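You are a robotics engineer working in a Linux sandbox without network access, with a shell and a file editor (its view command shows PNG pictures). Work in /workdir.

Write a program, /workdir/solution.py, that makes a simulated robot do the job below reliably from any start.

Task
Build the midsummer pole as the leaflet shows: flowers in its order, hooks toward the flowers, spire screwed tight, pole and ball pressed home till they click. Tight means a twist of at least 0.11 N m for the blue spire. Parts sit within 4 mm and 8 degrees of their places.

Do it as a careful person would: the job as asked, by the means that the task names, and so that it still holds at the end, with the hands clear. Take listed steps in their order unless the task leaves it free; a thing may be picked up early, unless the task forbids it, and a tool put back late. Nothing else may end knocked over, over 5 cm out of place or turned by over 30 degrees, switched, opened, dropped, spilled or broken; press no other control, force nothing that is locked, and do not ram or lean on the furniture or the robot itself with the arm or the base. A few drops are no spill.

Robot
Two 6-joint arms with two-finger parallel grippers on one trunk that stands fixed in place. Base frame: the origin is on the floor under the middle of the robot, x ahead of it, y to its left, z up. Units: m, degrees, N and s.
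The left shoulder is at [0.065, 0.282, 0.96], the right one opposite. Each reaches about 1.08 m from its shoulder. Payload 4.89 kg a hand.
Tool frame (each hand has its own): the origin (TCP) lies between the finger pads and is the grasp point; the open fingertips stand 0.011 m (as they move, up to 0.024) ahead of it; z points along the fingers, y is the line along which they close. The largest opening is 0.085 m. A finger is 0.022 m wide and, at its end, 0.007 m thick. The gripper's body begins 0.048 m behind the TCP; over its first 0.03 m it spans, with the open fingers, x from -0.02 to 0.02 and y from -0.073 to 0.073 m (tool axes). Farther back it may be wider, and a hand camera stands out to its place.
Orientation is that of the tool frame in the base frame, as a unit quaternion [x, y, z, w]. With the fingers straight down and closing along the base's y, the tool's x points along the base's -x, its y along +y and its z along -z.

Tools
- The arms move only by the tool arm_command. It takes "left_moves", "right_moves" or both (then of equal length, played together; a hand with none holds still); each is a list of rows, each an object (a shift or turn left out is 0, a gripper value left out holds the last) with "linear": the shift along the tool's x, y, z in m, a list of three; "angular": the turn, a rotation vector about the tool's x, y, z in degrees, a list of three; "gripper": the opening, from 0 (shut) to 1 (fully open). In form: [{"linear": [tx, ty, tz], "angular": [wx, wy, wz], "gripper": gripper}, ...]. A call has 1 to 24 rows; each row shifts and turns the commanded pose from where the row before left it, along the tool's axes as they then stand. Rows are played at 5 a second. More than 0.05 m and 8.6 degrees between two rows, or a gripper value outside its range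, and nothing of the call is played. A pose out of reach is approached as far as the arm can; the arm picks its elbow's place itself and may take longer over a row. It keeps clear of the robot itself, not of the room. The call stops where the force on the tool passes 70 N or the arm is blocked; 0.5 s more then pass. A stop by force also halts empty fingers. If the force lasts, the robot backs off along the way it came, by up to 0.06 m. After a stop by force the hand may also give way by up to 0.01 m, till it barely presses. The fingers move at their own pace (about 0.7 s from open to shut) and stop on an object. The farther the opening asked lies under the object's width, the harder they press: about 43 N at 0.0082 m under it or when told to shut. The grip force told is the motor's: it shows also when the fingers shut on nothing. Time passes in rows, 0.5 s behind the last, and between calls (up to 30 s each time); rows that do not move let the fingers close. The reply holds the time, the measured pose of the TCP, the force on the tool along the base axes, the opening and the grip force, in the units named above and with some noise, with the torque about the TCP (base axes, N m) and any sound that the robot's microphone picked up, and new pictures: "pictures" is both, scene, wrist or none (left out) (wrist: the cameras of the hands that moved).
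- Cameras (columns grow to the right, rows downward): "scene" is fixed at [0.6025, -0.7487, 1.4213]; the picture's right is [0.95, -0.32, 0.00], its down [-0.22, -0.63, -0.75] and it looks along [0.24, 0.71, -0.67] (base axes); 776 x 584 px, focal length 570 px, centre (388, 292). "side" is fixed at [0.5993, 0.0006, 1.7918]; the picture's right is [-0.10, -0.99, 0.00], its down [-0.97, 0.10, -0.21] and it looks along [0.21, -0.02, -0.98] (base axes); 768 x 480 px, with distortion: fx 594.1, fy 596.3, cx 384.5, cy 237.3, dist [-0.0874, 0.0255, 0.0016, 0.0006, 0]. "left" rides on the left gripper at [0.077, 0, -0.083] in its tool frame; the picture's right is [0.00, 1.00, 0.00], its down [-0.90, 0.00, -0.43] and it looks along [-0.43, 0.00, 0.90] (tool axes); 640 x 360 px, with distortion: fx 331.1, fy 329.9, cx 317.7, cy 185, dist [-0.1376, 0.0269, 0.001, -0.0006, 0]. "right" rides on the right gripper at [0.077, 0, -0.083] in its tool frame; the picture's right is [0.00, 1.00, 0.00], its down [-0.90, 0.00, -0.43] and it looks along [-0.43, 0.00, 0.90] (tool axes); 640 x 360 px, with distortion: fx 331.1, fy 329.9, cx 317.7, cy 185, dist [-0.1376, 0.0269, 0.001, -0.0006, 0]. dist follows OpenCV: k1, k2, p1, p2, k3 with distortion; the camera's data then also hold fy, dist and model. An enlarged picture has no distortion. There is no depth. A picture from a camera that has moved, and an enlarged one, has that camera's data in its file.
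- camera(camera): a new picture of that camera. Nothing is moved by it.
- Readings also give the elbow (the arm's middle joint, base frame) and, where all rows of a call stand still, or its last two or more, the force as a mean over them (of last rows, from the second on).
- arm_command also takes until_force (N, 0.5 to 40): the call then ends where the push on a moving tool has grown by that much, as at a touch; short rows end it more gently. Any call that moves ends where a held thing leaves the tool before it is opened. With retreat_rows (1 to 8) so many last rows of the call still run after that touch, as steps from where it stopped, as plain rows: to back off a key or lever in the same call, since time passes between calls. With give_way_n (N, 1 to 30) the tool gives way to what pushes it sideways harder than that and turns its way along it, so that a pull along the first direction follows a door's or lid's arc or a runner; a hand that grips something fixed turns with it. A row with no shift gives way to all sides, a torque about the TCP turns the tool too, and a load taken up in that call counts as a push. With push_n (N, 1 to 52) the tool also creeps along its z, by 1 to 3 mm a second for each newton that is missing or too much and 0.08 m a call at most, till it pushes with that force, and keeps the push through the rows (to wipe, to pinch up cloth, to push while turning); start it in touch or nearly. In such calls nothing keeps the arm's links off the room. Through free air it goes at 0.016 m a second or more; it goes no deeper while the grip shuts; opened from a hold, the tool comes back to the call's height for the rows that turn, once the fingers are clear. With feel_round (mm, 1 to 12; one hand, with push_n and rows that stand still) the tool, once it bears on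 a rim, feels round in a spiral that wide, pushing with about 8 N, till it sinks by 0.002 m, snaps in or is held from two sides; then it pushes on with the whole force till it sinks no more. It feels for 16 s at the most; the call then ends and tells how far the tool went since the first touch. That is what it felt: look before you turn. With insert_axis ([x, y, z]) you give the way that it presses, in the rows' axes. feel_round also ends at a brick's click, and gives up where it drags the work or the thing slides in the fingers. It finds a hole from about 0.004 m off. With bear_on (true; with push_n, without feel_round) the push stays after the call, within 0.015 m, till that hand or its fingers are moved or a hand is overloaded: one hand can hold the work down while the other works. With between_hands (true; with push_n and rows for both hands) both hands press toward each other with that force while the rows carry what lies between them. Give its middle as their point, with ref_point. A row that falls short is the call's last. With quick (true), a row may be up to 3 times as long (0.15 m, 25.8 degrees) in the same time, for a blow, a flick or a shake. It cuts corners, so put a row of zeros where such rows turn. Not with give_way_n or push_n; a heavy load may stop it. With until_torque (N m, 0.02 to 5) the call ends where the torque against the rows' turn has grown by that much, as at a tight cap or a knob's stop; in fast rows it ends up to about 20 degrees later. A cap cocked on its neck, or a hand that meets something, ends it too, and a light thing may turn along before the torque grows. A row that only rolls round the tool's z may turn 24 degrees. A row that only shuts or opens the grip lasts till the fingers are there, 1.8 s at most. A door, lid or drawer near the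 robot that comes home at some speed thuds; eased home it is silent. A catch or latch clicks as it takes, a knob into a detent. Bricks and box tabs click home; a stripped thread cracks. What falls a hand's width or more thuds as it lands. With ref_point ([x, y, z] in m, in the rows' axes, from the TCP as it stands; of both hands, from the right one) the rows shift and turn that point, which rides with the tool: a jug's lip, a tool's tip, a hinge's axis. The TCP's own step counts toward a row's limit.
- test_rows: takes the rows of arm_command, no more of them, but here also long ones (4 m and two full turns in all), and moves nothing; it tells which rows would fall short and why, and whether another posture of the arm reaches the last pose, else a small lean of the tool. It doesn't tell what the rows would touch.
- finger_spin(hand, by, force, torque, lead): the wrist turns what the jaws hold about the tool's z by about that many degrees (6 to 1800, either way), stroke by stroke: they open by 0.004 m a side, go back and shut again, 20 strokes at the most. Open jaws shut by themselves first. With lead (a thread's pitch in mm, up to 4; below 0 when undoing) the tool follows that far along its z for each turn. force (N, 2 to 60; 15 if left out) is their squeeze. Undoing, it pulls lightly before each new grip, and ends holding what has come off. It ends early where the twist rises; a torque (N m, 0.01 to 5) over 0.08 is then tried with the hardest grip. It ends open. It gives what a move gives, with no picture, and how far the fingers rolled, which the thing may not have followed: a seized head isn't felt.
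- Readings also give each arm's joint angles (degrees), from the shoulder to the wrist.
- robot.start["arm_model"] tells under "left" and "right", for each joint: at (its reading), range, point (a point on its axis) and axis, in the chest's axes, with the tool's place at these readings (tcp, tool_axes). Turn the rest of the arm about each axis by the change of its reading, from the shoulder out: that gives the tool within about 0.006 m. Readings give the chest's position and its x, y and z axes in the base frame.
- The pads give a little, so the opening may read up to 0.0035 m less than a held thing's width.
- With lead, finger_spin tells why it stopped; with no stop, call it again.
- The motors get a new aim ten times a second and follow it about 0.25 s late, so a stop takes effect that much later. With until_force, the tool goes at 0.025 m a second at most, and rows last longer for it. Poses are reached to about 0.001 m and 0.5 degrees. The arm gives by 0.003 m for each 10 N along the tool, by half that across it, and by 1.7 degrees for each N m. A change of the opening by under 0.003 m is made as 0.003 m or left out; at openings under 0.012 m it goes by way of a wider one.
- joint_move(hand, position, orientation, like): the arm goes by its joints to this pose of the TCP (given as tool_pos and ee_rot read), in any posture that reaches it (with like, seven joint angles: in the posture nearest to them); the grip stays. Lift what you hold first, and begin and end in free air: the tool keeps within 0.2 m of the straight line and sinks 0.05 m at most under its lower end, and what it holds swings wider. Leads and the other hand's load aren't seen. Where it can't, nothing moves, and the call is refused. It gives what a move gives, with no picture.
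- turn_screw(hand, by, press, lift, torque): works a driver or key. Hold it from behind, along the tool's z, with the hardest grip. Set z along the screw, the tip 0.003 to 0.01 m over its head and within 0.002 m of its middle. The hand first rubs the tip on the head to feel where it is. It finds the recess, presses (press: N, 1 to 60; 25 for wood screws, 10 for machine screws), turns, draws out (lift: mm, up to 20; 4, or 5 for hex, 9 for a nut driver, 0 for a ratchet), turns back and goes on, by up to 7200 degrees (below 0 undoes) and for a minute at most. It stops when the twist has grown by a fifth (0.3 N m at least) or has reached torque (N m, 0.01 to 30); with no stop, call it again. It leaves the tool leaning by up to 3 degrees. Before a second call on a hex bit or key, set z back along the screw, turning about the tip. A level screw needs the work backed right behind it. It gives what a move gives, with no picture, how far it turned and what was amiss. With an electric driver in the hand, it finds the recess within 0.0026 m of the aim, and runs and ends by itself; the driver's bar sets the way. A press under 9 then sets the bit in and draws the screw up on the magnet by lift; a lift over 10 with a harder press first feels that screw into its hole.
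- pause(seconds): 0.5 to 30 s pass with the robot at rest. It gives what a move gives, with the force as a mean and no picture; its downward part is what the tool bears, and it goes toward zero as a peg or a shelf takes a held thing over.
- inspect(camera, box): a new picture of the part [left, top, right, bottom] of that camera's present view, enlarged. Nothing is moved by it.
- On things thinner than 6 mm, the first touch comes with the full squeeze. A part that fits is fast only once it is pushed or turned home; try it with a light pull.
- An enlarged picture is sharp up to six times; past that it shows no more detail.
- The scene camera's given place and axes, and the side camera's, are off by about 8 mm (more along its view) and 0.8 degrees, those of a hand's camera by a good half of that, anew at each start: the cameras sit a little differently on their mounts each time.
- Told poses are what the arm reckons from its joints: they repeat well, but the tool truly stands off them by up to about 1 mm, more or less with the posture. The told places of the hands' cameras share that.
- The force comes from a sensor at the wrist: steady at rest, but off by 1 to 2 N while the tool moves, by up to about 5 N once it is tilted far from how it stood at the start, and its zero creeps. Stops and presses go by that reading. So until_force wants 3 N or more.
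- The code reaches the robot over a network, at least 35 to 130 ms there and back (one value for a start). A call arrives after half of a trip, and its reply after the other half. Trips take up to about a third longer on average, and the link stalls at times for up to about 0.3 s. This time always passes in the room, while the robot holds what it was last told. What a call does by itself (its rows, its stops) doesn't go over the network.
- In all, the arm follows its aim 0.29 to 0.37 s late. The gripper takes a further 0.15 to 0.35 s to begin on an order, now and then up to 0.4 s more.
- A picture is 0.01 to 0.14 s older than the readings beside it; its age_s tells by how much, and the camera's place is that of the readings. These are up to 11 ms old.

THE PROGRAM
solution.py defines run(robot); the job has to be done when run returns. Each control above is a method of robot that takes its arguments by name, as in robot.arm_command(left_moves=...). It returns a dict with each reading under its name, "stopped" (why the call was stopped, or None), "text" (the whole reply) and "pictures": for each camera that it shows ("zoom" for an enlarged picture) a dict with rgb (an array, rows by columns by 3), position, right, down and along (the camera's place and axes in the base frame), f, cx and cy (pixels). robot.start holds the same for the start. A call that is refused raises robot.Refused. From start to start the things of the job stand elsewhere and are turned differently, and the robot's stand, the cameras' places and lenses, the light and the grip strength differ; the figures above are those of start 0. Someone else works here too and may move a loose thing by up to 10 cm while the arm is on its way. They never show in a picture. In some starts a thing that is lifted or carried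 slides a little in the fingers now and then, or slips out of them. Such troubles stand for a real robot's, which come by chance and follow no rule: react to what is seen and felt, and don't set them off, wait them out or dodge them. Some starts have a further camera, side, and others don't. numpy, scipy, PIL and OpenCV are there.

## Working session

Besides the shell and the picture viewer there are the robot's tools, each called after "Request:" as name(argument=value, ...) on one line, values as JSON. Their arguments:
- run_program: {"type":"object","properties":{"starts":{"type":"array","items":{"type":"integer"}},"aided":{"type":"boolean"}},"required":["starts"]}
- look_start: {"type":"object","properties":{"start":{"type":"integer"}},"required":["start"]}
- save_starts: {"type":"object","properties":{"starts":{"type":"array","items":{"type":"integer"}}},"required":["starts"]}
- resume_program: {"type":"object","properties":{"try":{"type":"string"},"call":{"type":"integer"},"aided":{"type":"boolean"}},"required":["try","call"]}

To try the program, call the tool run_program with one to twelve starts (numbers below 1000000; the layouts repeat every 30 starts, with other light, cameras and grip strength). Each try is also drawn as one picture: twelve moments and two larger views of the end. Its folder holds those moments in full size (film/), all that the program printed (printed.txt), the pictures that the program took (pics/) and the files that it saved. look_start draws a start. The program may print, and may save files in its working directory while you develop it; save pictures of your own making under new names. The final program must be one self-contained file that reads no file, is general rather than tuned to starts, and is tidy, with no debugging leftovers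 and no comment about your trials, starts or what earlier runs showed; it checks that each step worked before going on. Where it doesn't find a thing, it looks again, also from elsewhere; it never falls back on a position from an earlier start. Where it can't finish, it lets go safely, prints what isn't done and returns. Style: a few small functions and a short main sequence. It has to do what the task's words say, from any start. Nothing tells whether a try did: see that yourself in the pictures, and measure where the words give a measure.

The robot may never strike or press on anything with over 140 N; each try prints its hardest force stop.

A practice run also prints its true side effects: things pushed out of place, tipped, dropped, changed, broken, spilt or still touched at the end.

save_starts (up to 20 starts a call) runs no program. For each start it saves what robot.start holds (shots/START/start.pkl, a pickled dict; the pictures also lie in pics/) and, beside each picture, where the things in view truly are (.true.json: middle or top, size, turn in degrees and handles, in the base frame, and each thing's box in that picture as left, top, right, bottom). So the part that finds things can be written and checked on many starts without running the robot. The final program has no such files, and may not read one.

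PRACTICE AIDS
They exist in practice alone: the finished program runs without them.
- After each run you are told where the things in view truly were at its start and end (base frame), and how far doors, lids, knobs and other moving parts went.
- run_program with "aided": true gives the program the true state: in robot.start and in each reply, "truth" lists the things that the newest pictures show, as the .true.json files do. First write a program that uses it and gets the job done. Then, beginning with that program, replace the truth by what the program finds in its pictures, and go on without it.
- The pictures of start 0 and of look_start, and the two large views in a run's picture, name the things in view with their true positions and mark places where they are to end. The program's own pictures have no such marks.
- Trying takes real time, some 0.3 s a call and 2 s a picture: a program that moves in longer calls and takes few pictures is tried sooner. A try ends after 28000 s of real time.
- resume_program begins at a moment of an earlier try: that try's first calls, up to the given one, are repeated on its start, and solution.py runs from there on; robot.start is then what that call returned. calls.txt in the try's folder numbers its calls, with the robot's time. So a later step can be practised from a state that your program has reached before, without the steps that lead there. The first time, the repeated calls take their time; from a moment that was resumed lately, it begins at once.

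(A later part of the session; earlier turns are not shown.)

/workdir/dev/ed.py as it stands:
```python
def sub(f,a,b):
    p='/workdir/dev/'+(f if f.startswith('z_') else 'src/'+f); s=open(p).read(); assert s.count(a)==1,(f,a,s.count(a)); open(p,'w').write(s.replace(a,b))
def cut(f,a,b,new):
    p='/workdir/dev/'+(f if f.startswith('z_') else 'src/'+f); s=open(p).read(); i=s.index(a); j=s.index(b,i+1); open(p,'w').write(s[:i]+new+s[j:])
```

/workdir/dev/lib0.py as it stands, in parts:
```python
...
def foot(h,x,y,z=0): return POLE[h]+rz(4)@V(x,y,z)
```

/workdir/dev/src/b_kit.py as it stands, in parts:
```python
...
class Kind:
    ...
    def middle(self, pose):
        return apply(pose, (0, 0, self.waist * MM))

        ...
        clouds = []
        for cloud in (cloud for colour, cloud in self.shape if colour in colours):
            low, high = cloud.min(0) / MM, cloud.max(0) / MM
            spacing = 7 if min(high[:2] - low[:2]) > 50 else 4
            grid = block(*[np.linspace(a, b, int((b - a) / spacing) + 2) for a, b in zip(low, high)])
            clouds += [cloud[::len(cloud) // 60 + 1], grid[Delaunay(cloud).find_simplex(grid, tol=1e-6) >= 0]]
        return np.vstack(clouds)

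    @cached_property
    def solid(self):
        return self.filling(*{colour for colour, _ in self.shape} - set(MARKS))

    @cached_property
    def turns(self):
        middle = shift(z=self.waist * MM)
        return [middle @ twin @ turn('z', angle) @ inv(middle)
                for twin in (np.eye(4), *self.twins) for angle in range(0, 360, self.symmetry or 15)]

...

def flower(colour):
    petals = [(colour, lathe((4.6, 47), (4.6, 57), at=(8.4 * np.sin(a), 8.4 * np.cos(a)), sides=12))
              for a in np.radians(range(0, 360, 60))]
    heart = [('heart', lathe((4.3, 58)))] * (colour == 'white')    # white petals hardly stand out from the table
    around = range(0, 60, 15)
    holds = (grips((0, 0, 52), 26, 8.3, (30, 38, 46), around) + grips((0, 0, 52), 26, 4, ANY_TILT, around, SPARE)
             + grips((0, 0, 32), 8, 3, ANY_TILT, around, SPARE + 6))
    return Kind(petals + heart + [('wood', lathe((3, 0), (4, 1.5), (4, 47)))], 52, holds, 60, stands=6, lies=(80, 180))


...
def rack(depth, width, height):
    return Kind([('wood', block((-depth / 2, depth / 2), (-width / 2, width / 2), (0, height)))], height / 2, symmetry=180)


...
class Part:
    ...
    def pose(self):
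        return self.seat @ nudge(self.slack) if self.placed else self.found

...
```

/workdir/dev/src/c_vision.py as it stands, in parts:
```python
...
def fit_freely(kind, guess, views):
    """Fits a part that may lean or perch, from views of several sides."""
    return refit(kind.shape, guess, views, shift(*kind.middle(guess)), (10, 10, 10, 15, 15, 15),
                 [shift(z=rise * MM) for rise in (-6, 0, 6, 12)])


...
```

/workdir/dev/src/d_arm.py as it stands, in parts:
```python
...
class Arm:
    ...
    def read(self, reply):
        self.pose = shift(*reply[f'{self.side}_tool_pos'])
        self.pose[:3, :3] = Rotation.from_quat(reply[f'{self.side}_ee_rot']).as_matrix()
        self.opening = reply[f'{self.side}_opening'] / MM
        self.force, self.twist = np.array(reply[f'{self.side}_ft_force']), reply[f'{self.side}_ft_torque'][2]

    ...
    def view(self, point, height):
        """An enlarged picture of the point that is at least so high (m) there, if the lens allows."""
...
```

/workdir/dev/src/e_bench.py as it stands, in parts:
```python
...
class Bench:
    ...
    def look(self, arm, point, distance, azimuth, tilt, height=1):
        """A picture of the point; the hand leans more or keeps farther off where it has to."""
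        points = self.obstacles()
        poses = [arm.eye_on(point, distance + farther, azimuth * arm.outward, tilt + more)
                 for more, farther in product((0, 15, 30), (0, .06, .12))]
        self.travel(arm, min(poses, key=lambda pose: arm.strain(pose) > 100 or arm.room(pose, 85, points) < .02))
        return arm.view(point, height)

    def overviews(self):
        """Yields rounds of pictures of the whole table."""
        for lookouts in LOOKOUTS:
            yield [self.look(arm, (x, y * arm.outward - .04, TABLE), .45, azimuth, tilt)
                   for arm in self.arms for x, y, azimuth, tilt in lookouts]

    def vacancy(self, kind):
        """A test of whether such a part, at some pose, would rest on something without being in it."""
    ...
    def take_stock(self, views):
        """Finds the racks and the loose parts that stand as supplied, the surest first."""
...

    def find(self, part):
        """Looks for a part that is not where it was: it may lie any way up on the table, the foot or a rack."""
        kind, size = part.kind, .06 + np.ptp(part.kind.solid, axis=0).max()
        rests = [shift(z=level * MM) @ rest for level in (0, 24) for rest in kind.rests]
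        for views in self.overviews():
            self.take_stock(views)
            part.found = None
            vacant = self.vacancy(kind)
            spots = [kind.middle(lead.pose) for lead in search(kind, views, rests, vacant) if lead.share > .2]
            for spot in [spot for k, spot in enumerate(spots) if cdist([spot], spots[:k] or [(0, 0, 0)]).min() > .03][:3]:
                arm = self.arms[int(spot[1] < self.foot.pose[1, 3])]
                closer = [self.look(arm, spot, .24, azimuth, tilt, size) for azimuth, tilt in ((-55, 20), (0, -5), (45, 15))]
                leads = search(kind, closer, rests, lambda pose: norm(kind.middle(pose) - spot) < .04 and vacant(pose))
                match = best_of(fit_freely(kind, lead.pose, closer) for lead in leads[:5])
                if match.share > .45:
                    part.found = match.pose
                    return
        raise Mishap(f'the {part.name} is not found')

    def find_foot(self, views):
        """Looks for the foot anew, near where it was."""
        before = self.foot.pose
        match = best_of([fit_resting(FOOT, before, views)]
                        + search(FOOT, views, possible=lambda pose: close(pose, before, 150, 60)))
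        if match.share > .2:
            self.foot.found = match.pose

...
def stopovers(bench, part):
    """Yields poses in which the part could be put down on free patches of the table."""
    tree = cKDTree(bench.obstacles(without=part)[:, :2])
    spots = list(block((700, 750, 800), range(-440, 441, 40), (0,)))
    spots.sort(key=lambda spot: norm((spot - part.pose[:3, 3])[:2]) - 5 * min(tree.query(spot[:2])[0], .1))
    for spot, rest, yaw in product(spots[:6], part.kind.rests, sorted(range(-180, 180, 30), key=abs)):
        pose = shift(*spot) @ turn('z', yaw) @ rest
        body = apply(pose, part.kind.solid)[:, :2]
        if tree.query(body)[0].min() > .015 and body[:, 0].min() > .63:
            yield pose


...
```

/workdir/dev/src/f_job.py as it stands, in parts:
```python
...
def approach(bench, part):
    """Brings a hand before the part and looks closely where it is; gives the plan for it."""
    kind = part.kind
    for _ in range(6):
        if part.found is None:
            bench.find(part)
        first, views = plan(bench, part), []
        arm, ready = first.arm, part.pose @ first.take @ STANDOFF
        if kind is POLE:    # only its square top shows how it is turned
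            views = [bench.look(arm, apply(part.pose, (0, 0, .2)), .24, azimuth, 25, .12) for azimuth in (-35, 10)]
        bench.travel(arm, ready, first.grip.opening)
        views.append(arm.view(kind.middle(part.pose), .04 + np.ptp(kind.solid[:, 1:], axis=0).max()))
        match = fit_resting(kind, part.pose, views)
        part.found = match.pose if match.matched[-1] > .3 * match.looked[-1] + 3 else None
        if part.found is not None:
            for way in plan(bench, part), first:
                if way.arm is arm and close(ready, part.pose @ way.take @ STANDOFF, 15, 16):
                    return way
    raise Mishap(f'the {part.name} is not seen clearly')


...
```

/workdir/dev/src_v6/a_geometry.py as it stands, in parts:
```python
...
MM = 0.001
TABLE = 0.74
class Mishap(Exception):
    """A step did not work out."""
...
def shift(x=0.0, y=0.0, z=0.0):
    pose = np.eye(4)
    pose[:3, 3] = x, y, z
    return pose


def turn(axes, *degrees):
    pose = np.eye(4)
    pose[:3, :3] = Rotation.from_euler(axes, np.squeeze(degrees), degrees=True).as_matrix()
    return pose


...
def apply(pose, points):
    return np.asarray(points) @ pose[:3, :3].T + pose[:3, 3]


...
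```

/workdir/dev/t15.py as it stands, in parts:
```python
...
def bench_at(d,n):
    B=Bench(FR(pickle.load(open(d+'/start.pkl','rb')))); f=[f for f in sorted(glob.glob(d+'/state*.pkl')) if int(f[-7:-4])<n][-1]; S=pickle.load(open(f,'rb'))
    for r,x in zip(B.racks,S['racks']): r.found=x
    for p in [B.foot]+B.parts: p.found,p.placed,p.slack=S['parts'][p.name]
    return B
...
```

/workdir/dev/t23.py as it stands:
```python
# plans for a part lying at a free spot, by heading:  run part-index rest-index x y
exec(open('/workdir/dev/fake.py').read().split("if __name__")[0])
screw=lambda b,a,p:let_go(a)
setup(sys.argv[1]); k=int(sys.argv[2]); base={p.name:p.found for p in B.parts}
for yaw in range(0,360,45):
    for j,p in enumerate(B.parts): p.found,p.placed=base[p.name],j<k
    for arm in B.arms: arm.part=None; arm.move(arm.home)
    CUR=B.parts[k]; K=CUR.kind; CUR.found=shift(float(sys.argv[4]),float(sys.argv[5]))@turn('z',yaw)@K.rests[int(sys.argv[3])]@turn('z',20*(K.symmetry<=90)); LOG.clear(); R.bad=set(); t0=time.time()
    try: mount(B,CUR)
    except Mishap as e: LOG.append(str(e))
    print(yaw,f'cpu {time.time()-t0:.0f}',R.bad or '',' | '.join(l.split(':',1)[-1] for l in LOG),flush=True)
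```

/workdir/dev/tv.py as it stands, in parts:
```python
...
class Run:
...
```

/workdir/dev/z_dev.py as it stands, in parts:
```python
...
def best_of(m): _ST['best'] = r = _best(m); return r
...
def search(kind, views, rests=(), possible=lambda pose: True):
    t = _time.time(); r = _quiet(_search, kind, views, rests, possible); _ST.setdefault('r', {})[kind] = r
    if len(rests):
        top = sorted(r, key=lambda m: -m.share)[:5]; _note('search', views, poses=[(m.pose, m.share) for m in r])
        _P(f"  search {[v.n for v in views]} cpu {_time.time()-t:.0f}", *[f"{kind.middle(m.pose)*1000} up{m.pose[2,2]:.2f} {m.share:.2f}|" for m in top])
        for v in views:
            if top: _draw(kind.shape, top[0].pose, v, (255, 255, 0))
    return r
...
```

```bash
cd /workdir/dev; export OMP_NUM_THREADS=1; cat > e1.py <<'E'
from ed import *
cut('b_kit.py','''    @cached_property
    def rests(self):''','def flower(','''    def resting(self, tilts, levels=(0,)):
        """Its poses with these tilts about y, at these levels over the table, with the middle over the origin."""
        poses = [turn('y', tilt) @ shift(z=-self.waist * MM) for tilt in tilts]
        return [shift(z=TABLE + level * MM - apply(pose, self.solid)[:, 2].min()) @ pose for level in levels for pose in poses]


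''')
sub('e_bench.py',"""    for spot, rest, yaw in product(spots[:6], part.kind.rests, sorted(""","""    rests = part.kind.resting((0,) * (not part.kind.stands) + part.kind.lies)
    for spot, rest, yaw in product(spots[:6], rests, sorted(""")
cut('e_bench.py','    def find(self, part):','    def find_foot','''    def examine(self, kind, spot):
        """Looks at the spot from three sides for such a part, which may lean any way."""
        arm, vacant = self.arms[int(spot[1] < self.foot.pose[1, 3])], self.vacancy(kind)
        views = [self.look(arm, spot, .24, azimuth, tilt, .06 + np.ptp(kind.solid, axis=0).max())
                 for azimuth, tilt in ((-55, 20), (0, -5), (45, 15))]
        leads = search(kind, views, kind.resting({*kind.lies, *range(0, 181, 30)}, (0, 11, 24)),
                       lambda pose: norm(kind.middle(pose) - spot) < .05 and vacant(pose))
        return best_of(fit_freely(kind, lead.pose, views) for lead in leads[:10])

    def find(self, part):
        """Looks for a part that is not where it was: it may lie any way up on the table, the foot or a rack."""
        kind = part.kind
        for views in self.overviews():
            self.take_stock(views)
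            part.found = None
            leads = search(kind, views, kind.resting((0, *kind.lies), (0, 24)), self.vacancy(kind))
            spots = [kind.middle(lead.pose) for lead in leads if lead.share > .17]
            for spot in [spot for k, spot in enumerate(spots) if cdist([spot], spots[:k] or [(0, 0, 0)]).min() > .03][:4]:
                match = self.examine(kind, spot)
                if match.share > .45:
                    part.found = match.pose
                    return
        raise Mishap(f'the {part.name} is not found')

''')
sub('f_job.py',"""        part.found = match.pose if match.matched[-1] > .3 * match.looked[-1] + 3 else None
""","""        needed = .3 if norm(kind.middle(match.pose) - kind.middle(part.pose)) < 4 * MM else .55
        part.found = match.pose if match.matched[-1] > needed * (match.looked[-1] + 10) else None
""")
for f in ('t22.py','t23.py'):
    s=open(f).read().replace('K.rests','K.resting((0,)*(not K.stands)+K.lies)'); open(f,'w').write(s)
E
python e1.py; cat > t24.py <<'E'
# re-run recorded close searches with the present code: RUN[:view,view]
exec(open('/workdir/dev/t15.py').read().split("if __name__")[0])
for name in sys.argv[1:]:
    name,_,only=name.partition(':'); R=Run(name); seen=set()
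    for q in R.rec:
        if q['what']!='search' or len(q['views'])!=3 or not q['poses']: continue
        old,sh=max(q['poses'],key=lambda a:a[1]); n=q['views'][0]['n']
        if only and str(n) not in only.split(','): continue
        B=bench_at(R.dir,n); part=[p for p in B.parts if p.name==q['part']][0]; K=part.kind
        key=(q['part'],*(K.middle(old)*30).round())
        if key in seen: continue
        seen.add(key); V=[R.view(m) for m in q['views']]; it=iter(V); B.look=lambda *a:next(it); spot=K.middle(old); t=time.time()
        for p in B.parts:
            if p.kind is K and not p.placed: p.found=None
        m=B.examine(K,spot)
        print(name,n,q['part'],'old',(spot*1000).round(),'%.2f'%sh,'| new',*(((K.middle(m.pose)*1000).round(),m.pose[:3,2],'%.2f'%m.share) if m.pose is not None else ()),'cpu %.0f'%(time.time()-t),flush=True)
E
(timeout 570 python t24.py 030_start38:240,246,252,277 030_start40:140,164 030_start35:54,60,66 027_start1 > /tmp/a.txt 2>&1 & timeout 570 python t24.py 027_start11:301,474,584,590,596,621,779 027_start0 027_start5 030_start36 030_start32 > /tmp/b.txt 2>&1; wait); cat /tmp/a.txt /tmp/b.txt | cut -c1-190
```

```text
030_start38 240 right birch old [ 994. -259.  757.] 0.17 | new [ 992. -261.  758.] [ 0.51 -0.06 -0.86] 0.29 cpu 10
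030_start38 246 right birch old [814. -84. 781.] 0.13 | new [ 815. -125.  769.] [ 0.28  0.42 -0.87] 0.21 cpu 20
030_start38 252 right birch old [1111.  177.  757.] 0.11 | new [1089.  163.  797.] [-0.14  0.02 -0.99] 0.23 cpu 10
030_start38 277 right birch old [1156.   58.  757.] 0.16 | new [1147.   50.  769.] [ 0.37 -0.34 -0.86] 0.24 cpu 12
030_start40 140 purple flower old [896. 236. 769.] 0.15 | new [875. 236. 816.] [-0.05  0.06  1.  ] 0.68 cpu 21
030_start40 164 purple flower old [889. 255. 777.] 0.12 | new [874. 236. 816.] [-0.01 -0.01  1.  ] 0.65 cpu 19
030_start35 54 white flower old [ 736. -290.  753.] 0.06 | new [ 734. -336.  753.] [-0.85 -0.07 -0.53] 0.24 cpu 50
030_start35 60 white flower old [ 739. -348.  753.] 0.15 | new [ 729. -342.  761.] [-0.87 -0.06 -0.48] 0.18 cpu 41
030_start35 66 white flower old [779. 340. 753.] 0.06 | new [773. 349. 760.] [0.12 0.99 0.12] 0.18 cpu 52
027_start1 69 blue flower old [882. 108. 755.] 0.71 | new [882. 108. 754.] [ 0.52 -0.83  0.22] 0.73 cpu 19
027_start1 185 left birch old [ 787. -352.  755.] 0.68 | new [ 787. -352.  755.] [ 0.93  0.37 -0.02] 0.69 cpu 10
027_start1 219 right birch old [ 958. -325.  814.] 0.62 | new [ 958. -325.  813.] [0.02 0.01 1.  ] 0.73 cpu 11
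027_start11 301 spire old [787. -47. 768.] 0.35 | new cpu 3
027_start11 474 large right wreath old [771.  58. 745.] 0.69 | new [771.  58. 745.] [1.   0.   0.03] 0.68 cpu 21
027_start11 584 small right wreath old [710. 125. 766.] 0.38 | new [707. 125. 772.] [-0.01  0.1   0.99] 0.65 cpu 15
027_start11 590 small right wreath old [1084.  188.  766.] 0.21 | new [1078.  206.  772.] [ 0.56 -0.14 -0.82] 0.58 cpu 19
027_start11 596 small right wreath old [ 717. -125.  748.] 0.29 | new [ 716. -125.  750.] [0.95 0.06 0.3 ] 0.35 cpu 21
027_start11 621 small right wreath old [1109.   54.  766.] 0.30 | new [1107.   54.  758.] [0.08 0.01 1.  ] 0.37 cpu 23
027_start11 779 small right wreath old [816. 202. 749.] 0.28 | new [816. 199. 752.] [-0.28 -0.92 -0.27] 0.35 cpu 18
027_start0 240 sleeve old [838. -79. 776.] 0.20 | new [833. -94. 790.] [ 0.21  0.47 -0.86] 0.23 cpu 12
027_start0 247 sleeve old [ 871. -211.  763.] 0.64 | new [ 871. -211.  764.] [ 0.01  0.01 -1.  ] 0.66 cpu 10
027_start5 231 sleeve old [ 880. -450.  763.] 0.86 | new [ 880. -450.  763.] [ 0.01  0.   -1.  ] 0.87 cpu 6
027_start5 410 ball old [857.  -4. 796.] 0.50 | new [856.  -3. 799.] [-0.46  0.41  0.79] 0.53 cpu 3
030_start36 154 orange flower old [813. 163. 753.] 0.70 | new [813. 163. 754.] [0.66 0.73 0.19] 0.77 cpu 15
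030_start36 305 short bar old [ 822. -300.  747.] 0.90 | new [ 822. -300.  747.] [ 0.  0. -1.] 0.89 cpu 12
030_start36 470 ball old [698.  71. 754.] 0.91 | new [698.  71. 755.] [0. 0. 1.] 0.92 cpu 6
030_start32 73 blue flower old [852. 262. 777.] 0.45 | new [852. 262. 777.] [ 0.97 -0.12  0.2 ] 0.51 cpu 14
030_start32 286 sleeve old [ 800. -439.  763.] 0.88 | new [ 800. -439.  763.] [ 0.  0. -1.] 0.88 cpu 7
```

```bash
cd /workdir/dev; ls; cat src/a_geometry.py src/b_kit.py
```

```text
build.sh
cal0.py
cal19.pkl
e1.py
ed.py
ends.py
fake.py
held.py
kin.py
lib0.py
lib1.py
m1.png
m2.png
meas.py
mo.py
mont.py
o.sh
reach.py
reach2.py
show.sh
src
src_v1
src_v2
src_v3
src_v4
src_v5
src_v6
stats.py
strokes.py
t.py
t1.py
t10.py
t11.py
t12.py
t13.py
t14.py
t15.py
t16.py
t17.py
t18.py
t19.py
t2.py
t20.py
t21.py
t22.py
t23.py
t24.py
t2b.py
t3.py
t4.py
t5.py
t6.py
t7.py
t8.py
t9.py
tv.py
yaws.py
z_dev.py
z_dev_v3.py
"""Builds the midsummer pole kit with two arms.

One arm carries each part while the other watches from the side. Parts are located by fitting
their outlines to the pictures of the hand cameras.

Poses are 4 x 4 matrices in the base frame. A part's own frame has its origin in the middle of
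its underside, z up and x away from the robot.
"""
from dataclasses import dataclass
from functools import cache, cached_property
from itertools import product

import cv2
import numpy as np
from numpy.linalg import inv, norm
from scipy.linalg import block_diag
from scipy.ndimage import uniform_filter1d
from scipy.optimize import least_squares
from scipy.spatial import Delaunay, cKDTree
from scipy.spatial.distance import cdist
from scipy.spatial.transform import Rotation

MM = 0.001
TABLE = 0.74


class Mishap(Exception):
    """A step did not work out."""


# ---------------------------------------------------------------- geometry

def shift(x=0.0, y=0.0, z=0.0):
    pose = np.eye(4)
    pose[:3, 3] = x, y, z
    return pose


def turn(axes, *degrees):
    pose = np.eye(4)
    pose[:3, :3] = Rotation.from_euler(axes, np.squeeze(degrees), degrees=True).as_matrix()
    return pose


def nudge(six):
    """The pose given by a shift and a rotation vector."""
    pose = shift(*six[:3])
    pose[:3, :3] = Rotation.from_rotvec(six[3:]).as_matrix()
    return pose


def as_six(pose):
    return np.r_[pose[:3, 3], Rotation.from_matrix(pose[:3, :3]).as_rotvec()]


def apply(pose, points):
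    return np.asarray(points) @ pose[:3, :3].T + pose[:3, 3]


def close(first, second, millimetres, degrees):
    six = as_six(inv(first) @ second)
    return norm(six[:3]) <= millimetres * MM and norm(six[3:]) <= np.radians(degrees)


def aim(azimuth, tilt):
    """Tool orientation: fingers tilted from straight down toward the azimuth, camera underneath."""
    return turn('ZY', azimuth, 180 - tilt)


def heading(direction):
    return np.degrees(np.arctan2(direction[1], direction[0]))


def route(start, end, bulge=(0, 0, 0), step=45):
    """Poses, at most a step (mm) apart, on a smooth way from start to end that swings out by the bulge."""
    way, bulge, down = (end - start)[:3, 3], np.array(bulge), aim(0, 0)
    first, last = (Rotation.from_matrix((pose @ down)[:3, :3]).as_euler('ZXY', degrees=True) for pose in (start, end))
    speed = max(norm(6 * u * (1 - u) * way + 3 * (1 - 2 * u) * bulge) for u in np.linspace(0, 1, 9))
    rows = int(max(speed / (step * MM), 1.5 * norm(last - first) / 7.5, 1)) + 1
    poses = []
    for u in np.linspace(0, 1, rows + 1)[1:]:
        share = u * u * (3 - 2 * u)
        poses.append(shift(*start[:3, 3] + share * way + 3 * u * (1 - u) * bulge)
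                     @ turn('ZXY', first + share * (last - first)) @ down)
    return poses


def line(start, way, step):
    """Poses from start along the way (m), about step (mm) apart."""
    rows = int(np.ceil(norm(way) / (step * MM)))
    return [shift(*np.multiply(way, k / rows)) @ start for k in range(1, rows + 1)]


# ---------------------------------------------------------------- the kit (sizes in mm)

def block(xs, ys, zs):
    return np.array(list(product(xs, ys, zs))) * MM


def square(*levels):
    """The corners of squares (half width, height) about the z axis."""
    return np.vstack([block((-half, half), (-half, half), (z,)) for half, z in levels])


def lathe(*rings, at=(0, 0), sides=24):
    """Points on rings (radius, height) about an upright axis."""
    angles = np.arange(sides) * 2 * np.pi / sides
    return np.array([(at[0] + r * np.cos(a), at[1] + r * np.sin(a), z) for r, z in rings for a in angles]) * MM


def globe(radius, height, lowest=0, step=15):
    angles = np.radians(range(lowest, 181, step))
    return lathe(*zip(radius * np.sin(angles), height - radius * np.cos(angles)), sides=360 // step)


def fingertips(opening):
    """How far the fingertips stand ahead of the TCP at this opening."""
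    return 24 - 13 * (opening / 85) ** 1.7


@dataclass(eq=False)
class Grip:
    """One way to hold a part."""
    pose: np.ndarray    # of the tool, in the part's frame
    width: float
    opening: float      # before and after
    rank: float         # how poor it is for mounting


SPARE, UNFIT = 12, 100      # ranks of grips for parts that have fallen, and of those that only serve to move a part
ANY_TILT = [sign * tilt for tilt in range(45, 180, 15) for sign in (1, -1)]


def grips(point, width, bite, tilts, azimuths=(0,), rank=0, frame=np.eye(4)):
    """Grips whose fingertips reach past the point by the bite. The tilts are in order of preference."""
    centre = shift(*np.multiply(point, MM)) @ frame
    return [Grip(centre @ aim(azimuth, tilt) @ shift(z=(bite - fingertips(width)) * MM), width, width + slack, rank + k + tight)
            for (k, tilt), azimuth, (slack, tight) in product(enumerate(tilts), azimuths, ((14, 0), (7, 6)))]


MARKS = ('hole', 'heart')   # flat pieces that lie inside a part's outline


@dataclass(eq=False)
class Kind:
    """What the program knows about one kind of part."""
    shape: list             # convex pieces, each a colour and its corners; the first is the body
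    waist: float            # height of the body's middle
    grips: list = ()
    symmetry: int = 360     # turn about z that leaves it the same; 0 if it is round
    twins: list = ()        # further turns, about its middle, that leave it the same
    stands: float = 0       # height of its underside over the table, as supplied
    lies: tuple = ()        # tilts about y at which it can come to rest
    depth: float = 18       # how far it goes in or on
    waits: tuple = (0, 22)  # where it is held to be measured: in front of its seat, and over its entry
    clicks: bool = False

    def middle(self, pose):
        return apply(pose, (0, 0, self.waist * MM))

    def filling(self, *colours):
        """Points that fill the part's pieces of these colours."""
        clouds = []
        for cloud in (cloud for colour, cloud in self.shape if colour in colours):
            low, high = cloud.min(0) / MM, cloud.max(0) / MM
            spacing = 7 if min(high[:2] - low[:2]) > 50 else 4
            grid = block(*[np.linspace(a, b, int((b - a) / spacing) + 2) for a, b in zip(low, high)])
            clouds += [cloud[::len(cloud) // 60 + 1], grid[Delaunay(cloud).find_simplex(grid, tol=1e-6) >= 0]]
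        return np.vstack(clouds)

    @cached_property
    def solid(self):
        return self.filling(*{colour for colour, _ in self.shape} - set(MARKS))

    @cached_property
    def turns(self):
        middle = shift(z=self.waist * MM)
        return [middle @ twin @ turn('z', angle) @ inv(middle)
                for twin in (np.eye(4), *self.twins) for angle in range(0, 360, self.symmetry or 15)]

    @cached_property
    def supplied(self):
        return shift(z=TABLE + self.stands * MM)

    def resting(self, tilts, levels=(0,)):
        """Its poses with these tilts about y, at these levels over the table, with the middle over the origin."""
        poses = [turn('y', tilt) @ shift(z=-self.waist * MM) for tilt in tilts]
        return [shift(z=TABLE + level * MM - apply(pose, self.solid)[:, 2].min()) @ pose for level in levels for pose in poses]


def flower(colour):
    petals = [(colour, lathe((4.6, 47), (4.6, 57), at=(8.4 * np.sin(a), 8.4 * np.cos(a)), sides=12))
              for a in np.radians(range(0, 360, 60))]
    heart = [('heart', lathe((4.3, 58)))] * (colour == 'white')    # white petals hardly stand out from the table
    around = range(0, 60, 15)
    holds = (grips((0, 0, 52), 26, 8.3, (30, 38, 46), around) + grips((0, 0, 52), 26, 4, ANY_TILT, around, SPARE)
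             + grips((0, 0, 32), 8, 3, ANY_TILT, around, SPARE + 6))
    return Kind(petals + heart + [('wood', lathe((3, 0), (4, 1.5), (4, 47)))], 52, holds, 60, stands=6, lies=(80, 180))


def bar(half, hook, depth):
    hooks = [('wood', block(xs, (y - 2.5, y + 2.5), zs))
             for y in (hook, -hook) for xs, zs in (((-37, -11), (3, 8)), ((-41, -37), (3, 13)))]
    holds = []
    for side in (-1, 1):
        for aside, (rank, tilt) in product((15, 30), enumerate((45, 55, 35))):
            point = (0, side * aside, 1.5 + 11 * np.sin(np.radians(tilt)))
            holds += grips(point, 22, 0, (-tilt,), (90 * side,), rank + aside / 15)
        for sign in (1, -1):
            holds += grips((-26, side * hook, 6.5), 5, -3, np.multiply((35, 50, 130, 145), sign), (90 - 90 * sign,), UNFIT)
    return Kind([('green', block((-11, 11), (-half, half), (0, 14)))] + hooks, 7, holds,
                lies=(90, 180), depth=depth, waits=(35, 20))


def wreath(radius):
    beads = [globe(4.75, 0, step=30) + np.array([0, np.sin(a), np.cos(a)]) * (radius - 4.2) * MM + (0, 0, radius * MM)
             for a in np.radians(range(0, 361, 20))]
    holds = (grips((0, 0, radius), 2 * radius, 4.5, (40, 46, 52))
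             + grips((0, 0, radius), 2 * radius, 2.2, (80, -80, 90, -90), rank=SPARE))
    return Kind([('green', np.vstack(pair)) for pair in zip(beads, beads[1:])], radius, holds, 180,
                [turn('x', angle) for angle in range(15, 360, 15)], stands=6, lies=(90,), depth=radius - 7, waits=(34, 0))


def rack(depth, width, height):
    return Kind([('wood', block((-depth / 2, depth / 2), (-width / 2, width / 2), (0, height)))], height / 2, symmetry=180)


FLOWER_ORDER = ('white', 'blue', 'yellow', 'pink', 'red', 'purple', 'orange')
FLOWER_HOLES = [(-66, 37 * k) for k in range(3, -4, -1)]
BIRCH_HOLES = [(20, 105), (20, -105)]
RACKS = rack(103, 230, 24), rack(89, 230, 24), rack(56, 270, 11)
FOOT = Kind([('green', block((-88, 48), (-135, 135), (6, 24))), ('hole', square((7.4, 24)))]
            + [('hole', lathe((4.4, 24), at=hole)) for hole in FLOWER_HOLES + BIRCH_HOLES], 24)
BIRCH = Kind([('green', lathe((4.5, 48), (12.3, 54), (16.4, 61), (16.8, 67), (15.5, 77), (12.6, 86), (7.3, 95), (2, 100.5))),
              ('pale', lathe((3, 0), (4, 1.5), (4, 48)))], 68,
             grips((0, 0, 66), 33, 9.4, (35, 43, 51)) + grips((0, 0, 66), 33, 8, ANY_TILT, rank=SPARE),
             symmetry=0, stands=6, lies=(79,))
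POLE = Kind([('green', lathe((11.9, 18), (11.9, 162))), ('wood', square((6, 0), (7, 2), (7, 18))),
             ('wood', square((5, 162), (5, 231), (3.4, 233.5))), ('steel', lathe((2.6, 234), (2.6, 246), (1.5, 247.7)))], 90,
            grips((0, 0, 82), 24, 8.5, (46, 52), range(0, 90, 15))
            + grips((0, 0, 110), 24, 4.5, (60, -60, 75, -75, 90, -90), range(0, 90, 15), SPARE),
            symmetry=90, stands=6, lies=(90,), clicks=True)
SLEEVE = Kind([('green', lathe((12, 0), (12, 46)))], 23,
              grips((0, 0, 35), 23, 8.6, (35, 43, 51)) + grips((0, 0, 31), 23, 4.5, ANY_TILT[:8], rank=SPARE)
              + grips((0, 0, 23), 46, 5, (0,), rank=UNFIT, frame=turn('x', 90)),
              symmetry=0, twins=[turn('x', 180)], lies=(90,), depth=72)
SPIRE = Kind([('blue', lathe((13, 0), (13.6, 1), (13.6, 16), (7.1, 36))), ('wood', lathe((3.5, 36), (3.5, 46), (2.3, 48)))], 10,
             grips((3, 0, 19.5), 27, 8.1, (33,)) + grips((0, 0, 13), 27, 5, ANY_TILT, rank=UNFIT),
             symmetry=0, lies=(90, 108), depth=12)
BALL = Kind([('yellow', globe(12.6, 14.1, 45)), ('yellow', lathe((8.6, 0), (8.6, 5)))], 14.1,
            grips((0, 0, 14.4), 25.4, 6.9, (35, 42)) + grips((0, 0, 14.1), 25.4, 5, ANY_TILT, rank=SPARE),
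            symmetry=0, lies=(72, 110, 145, 180), depth=12, clicks=True)
LONG_BAR, SHORT_BAR = BARS = bar(104, 92, 86), bar(54, 42, 26)
LARGE_WREATH, SMALL_WREATH = wreath(25.3), wreath(20.4)


@dataclass(eq=False)
class Part:
    name: str
    kind: Kind
    parent: 'Part' = None
    offset: tuple = ()          # of its seat from the parent's origin
    found: np.ndarray = None    # where it was last seen
    placed: bool = False
    slack: tuple = (0,) * 6     # how it sits off its seat, within its play

    @property
    def seat(self):
        return self.parent.pose @ shift(*np.multiply(self.offset, MM))

    @property
    def pose(self):
        return self.seat @ nudge(self.slack) if self.placed else self.found

    def settle(self, pose):
        """Notes that it is mounted, and just how."""
        self.slack, self.placed = as_six(inv(self.seat) @ pose) * (1, 1, 0, 0, 0, 1), True


def leaflet():
    """The foot, and the parts in the order in which the leaflet mounts them."""
    foot = Part('foot', FOOT)
    pole = Part('pole', POLE, foot, (0, 0, 6))
    long_bar, short_bar = Part('long bar', LONG_BAR, pole, (0, 0, 162)), Part('short bar', SHORT_BAR, pole, (0, 0, 222))
    spire = Part('spire', SPIRE, pole, (0, 0, 236))
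    return foot, [
        *(Part(f'{colour} flower', flower(colour), foot, (*hole, 6)) for colour, hole in zip(FLOWER_ORDER, FLOWER_HOLES)),
        *(Part(f'{side} birch', BIRCH, foot, (*hole, 6)) for side, hole in zip(('left', 'right'), BIRCH_HOLES)),
        pole, long_bar, Part('sleeve', SLEEVE, pole, (0, 0, 176)), short_bar, spire, Part('ball', BALL, spire, (0, 0, 36)),
        Part('large left wreath', LARGE_WREATH, long_bar, (-25, 92, -34.8)),
        Part('large right wreath', LARGE_WREATH, long_bar, (-25, -92, -34.8)),
        Part('small left wreath', SMALL_WREATH, short_bar, (-25, 42, -25)),
        Part('small right wreath', SMALL_WREATH, short_bar, (-25, -42, -25))]
```

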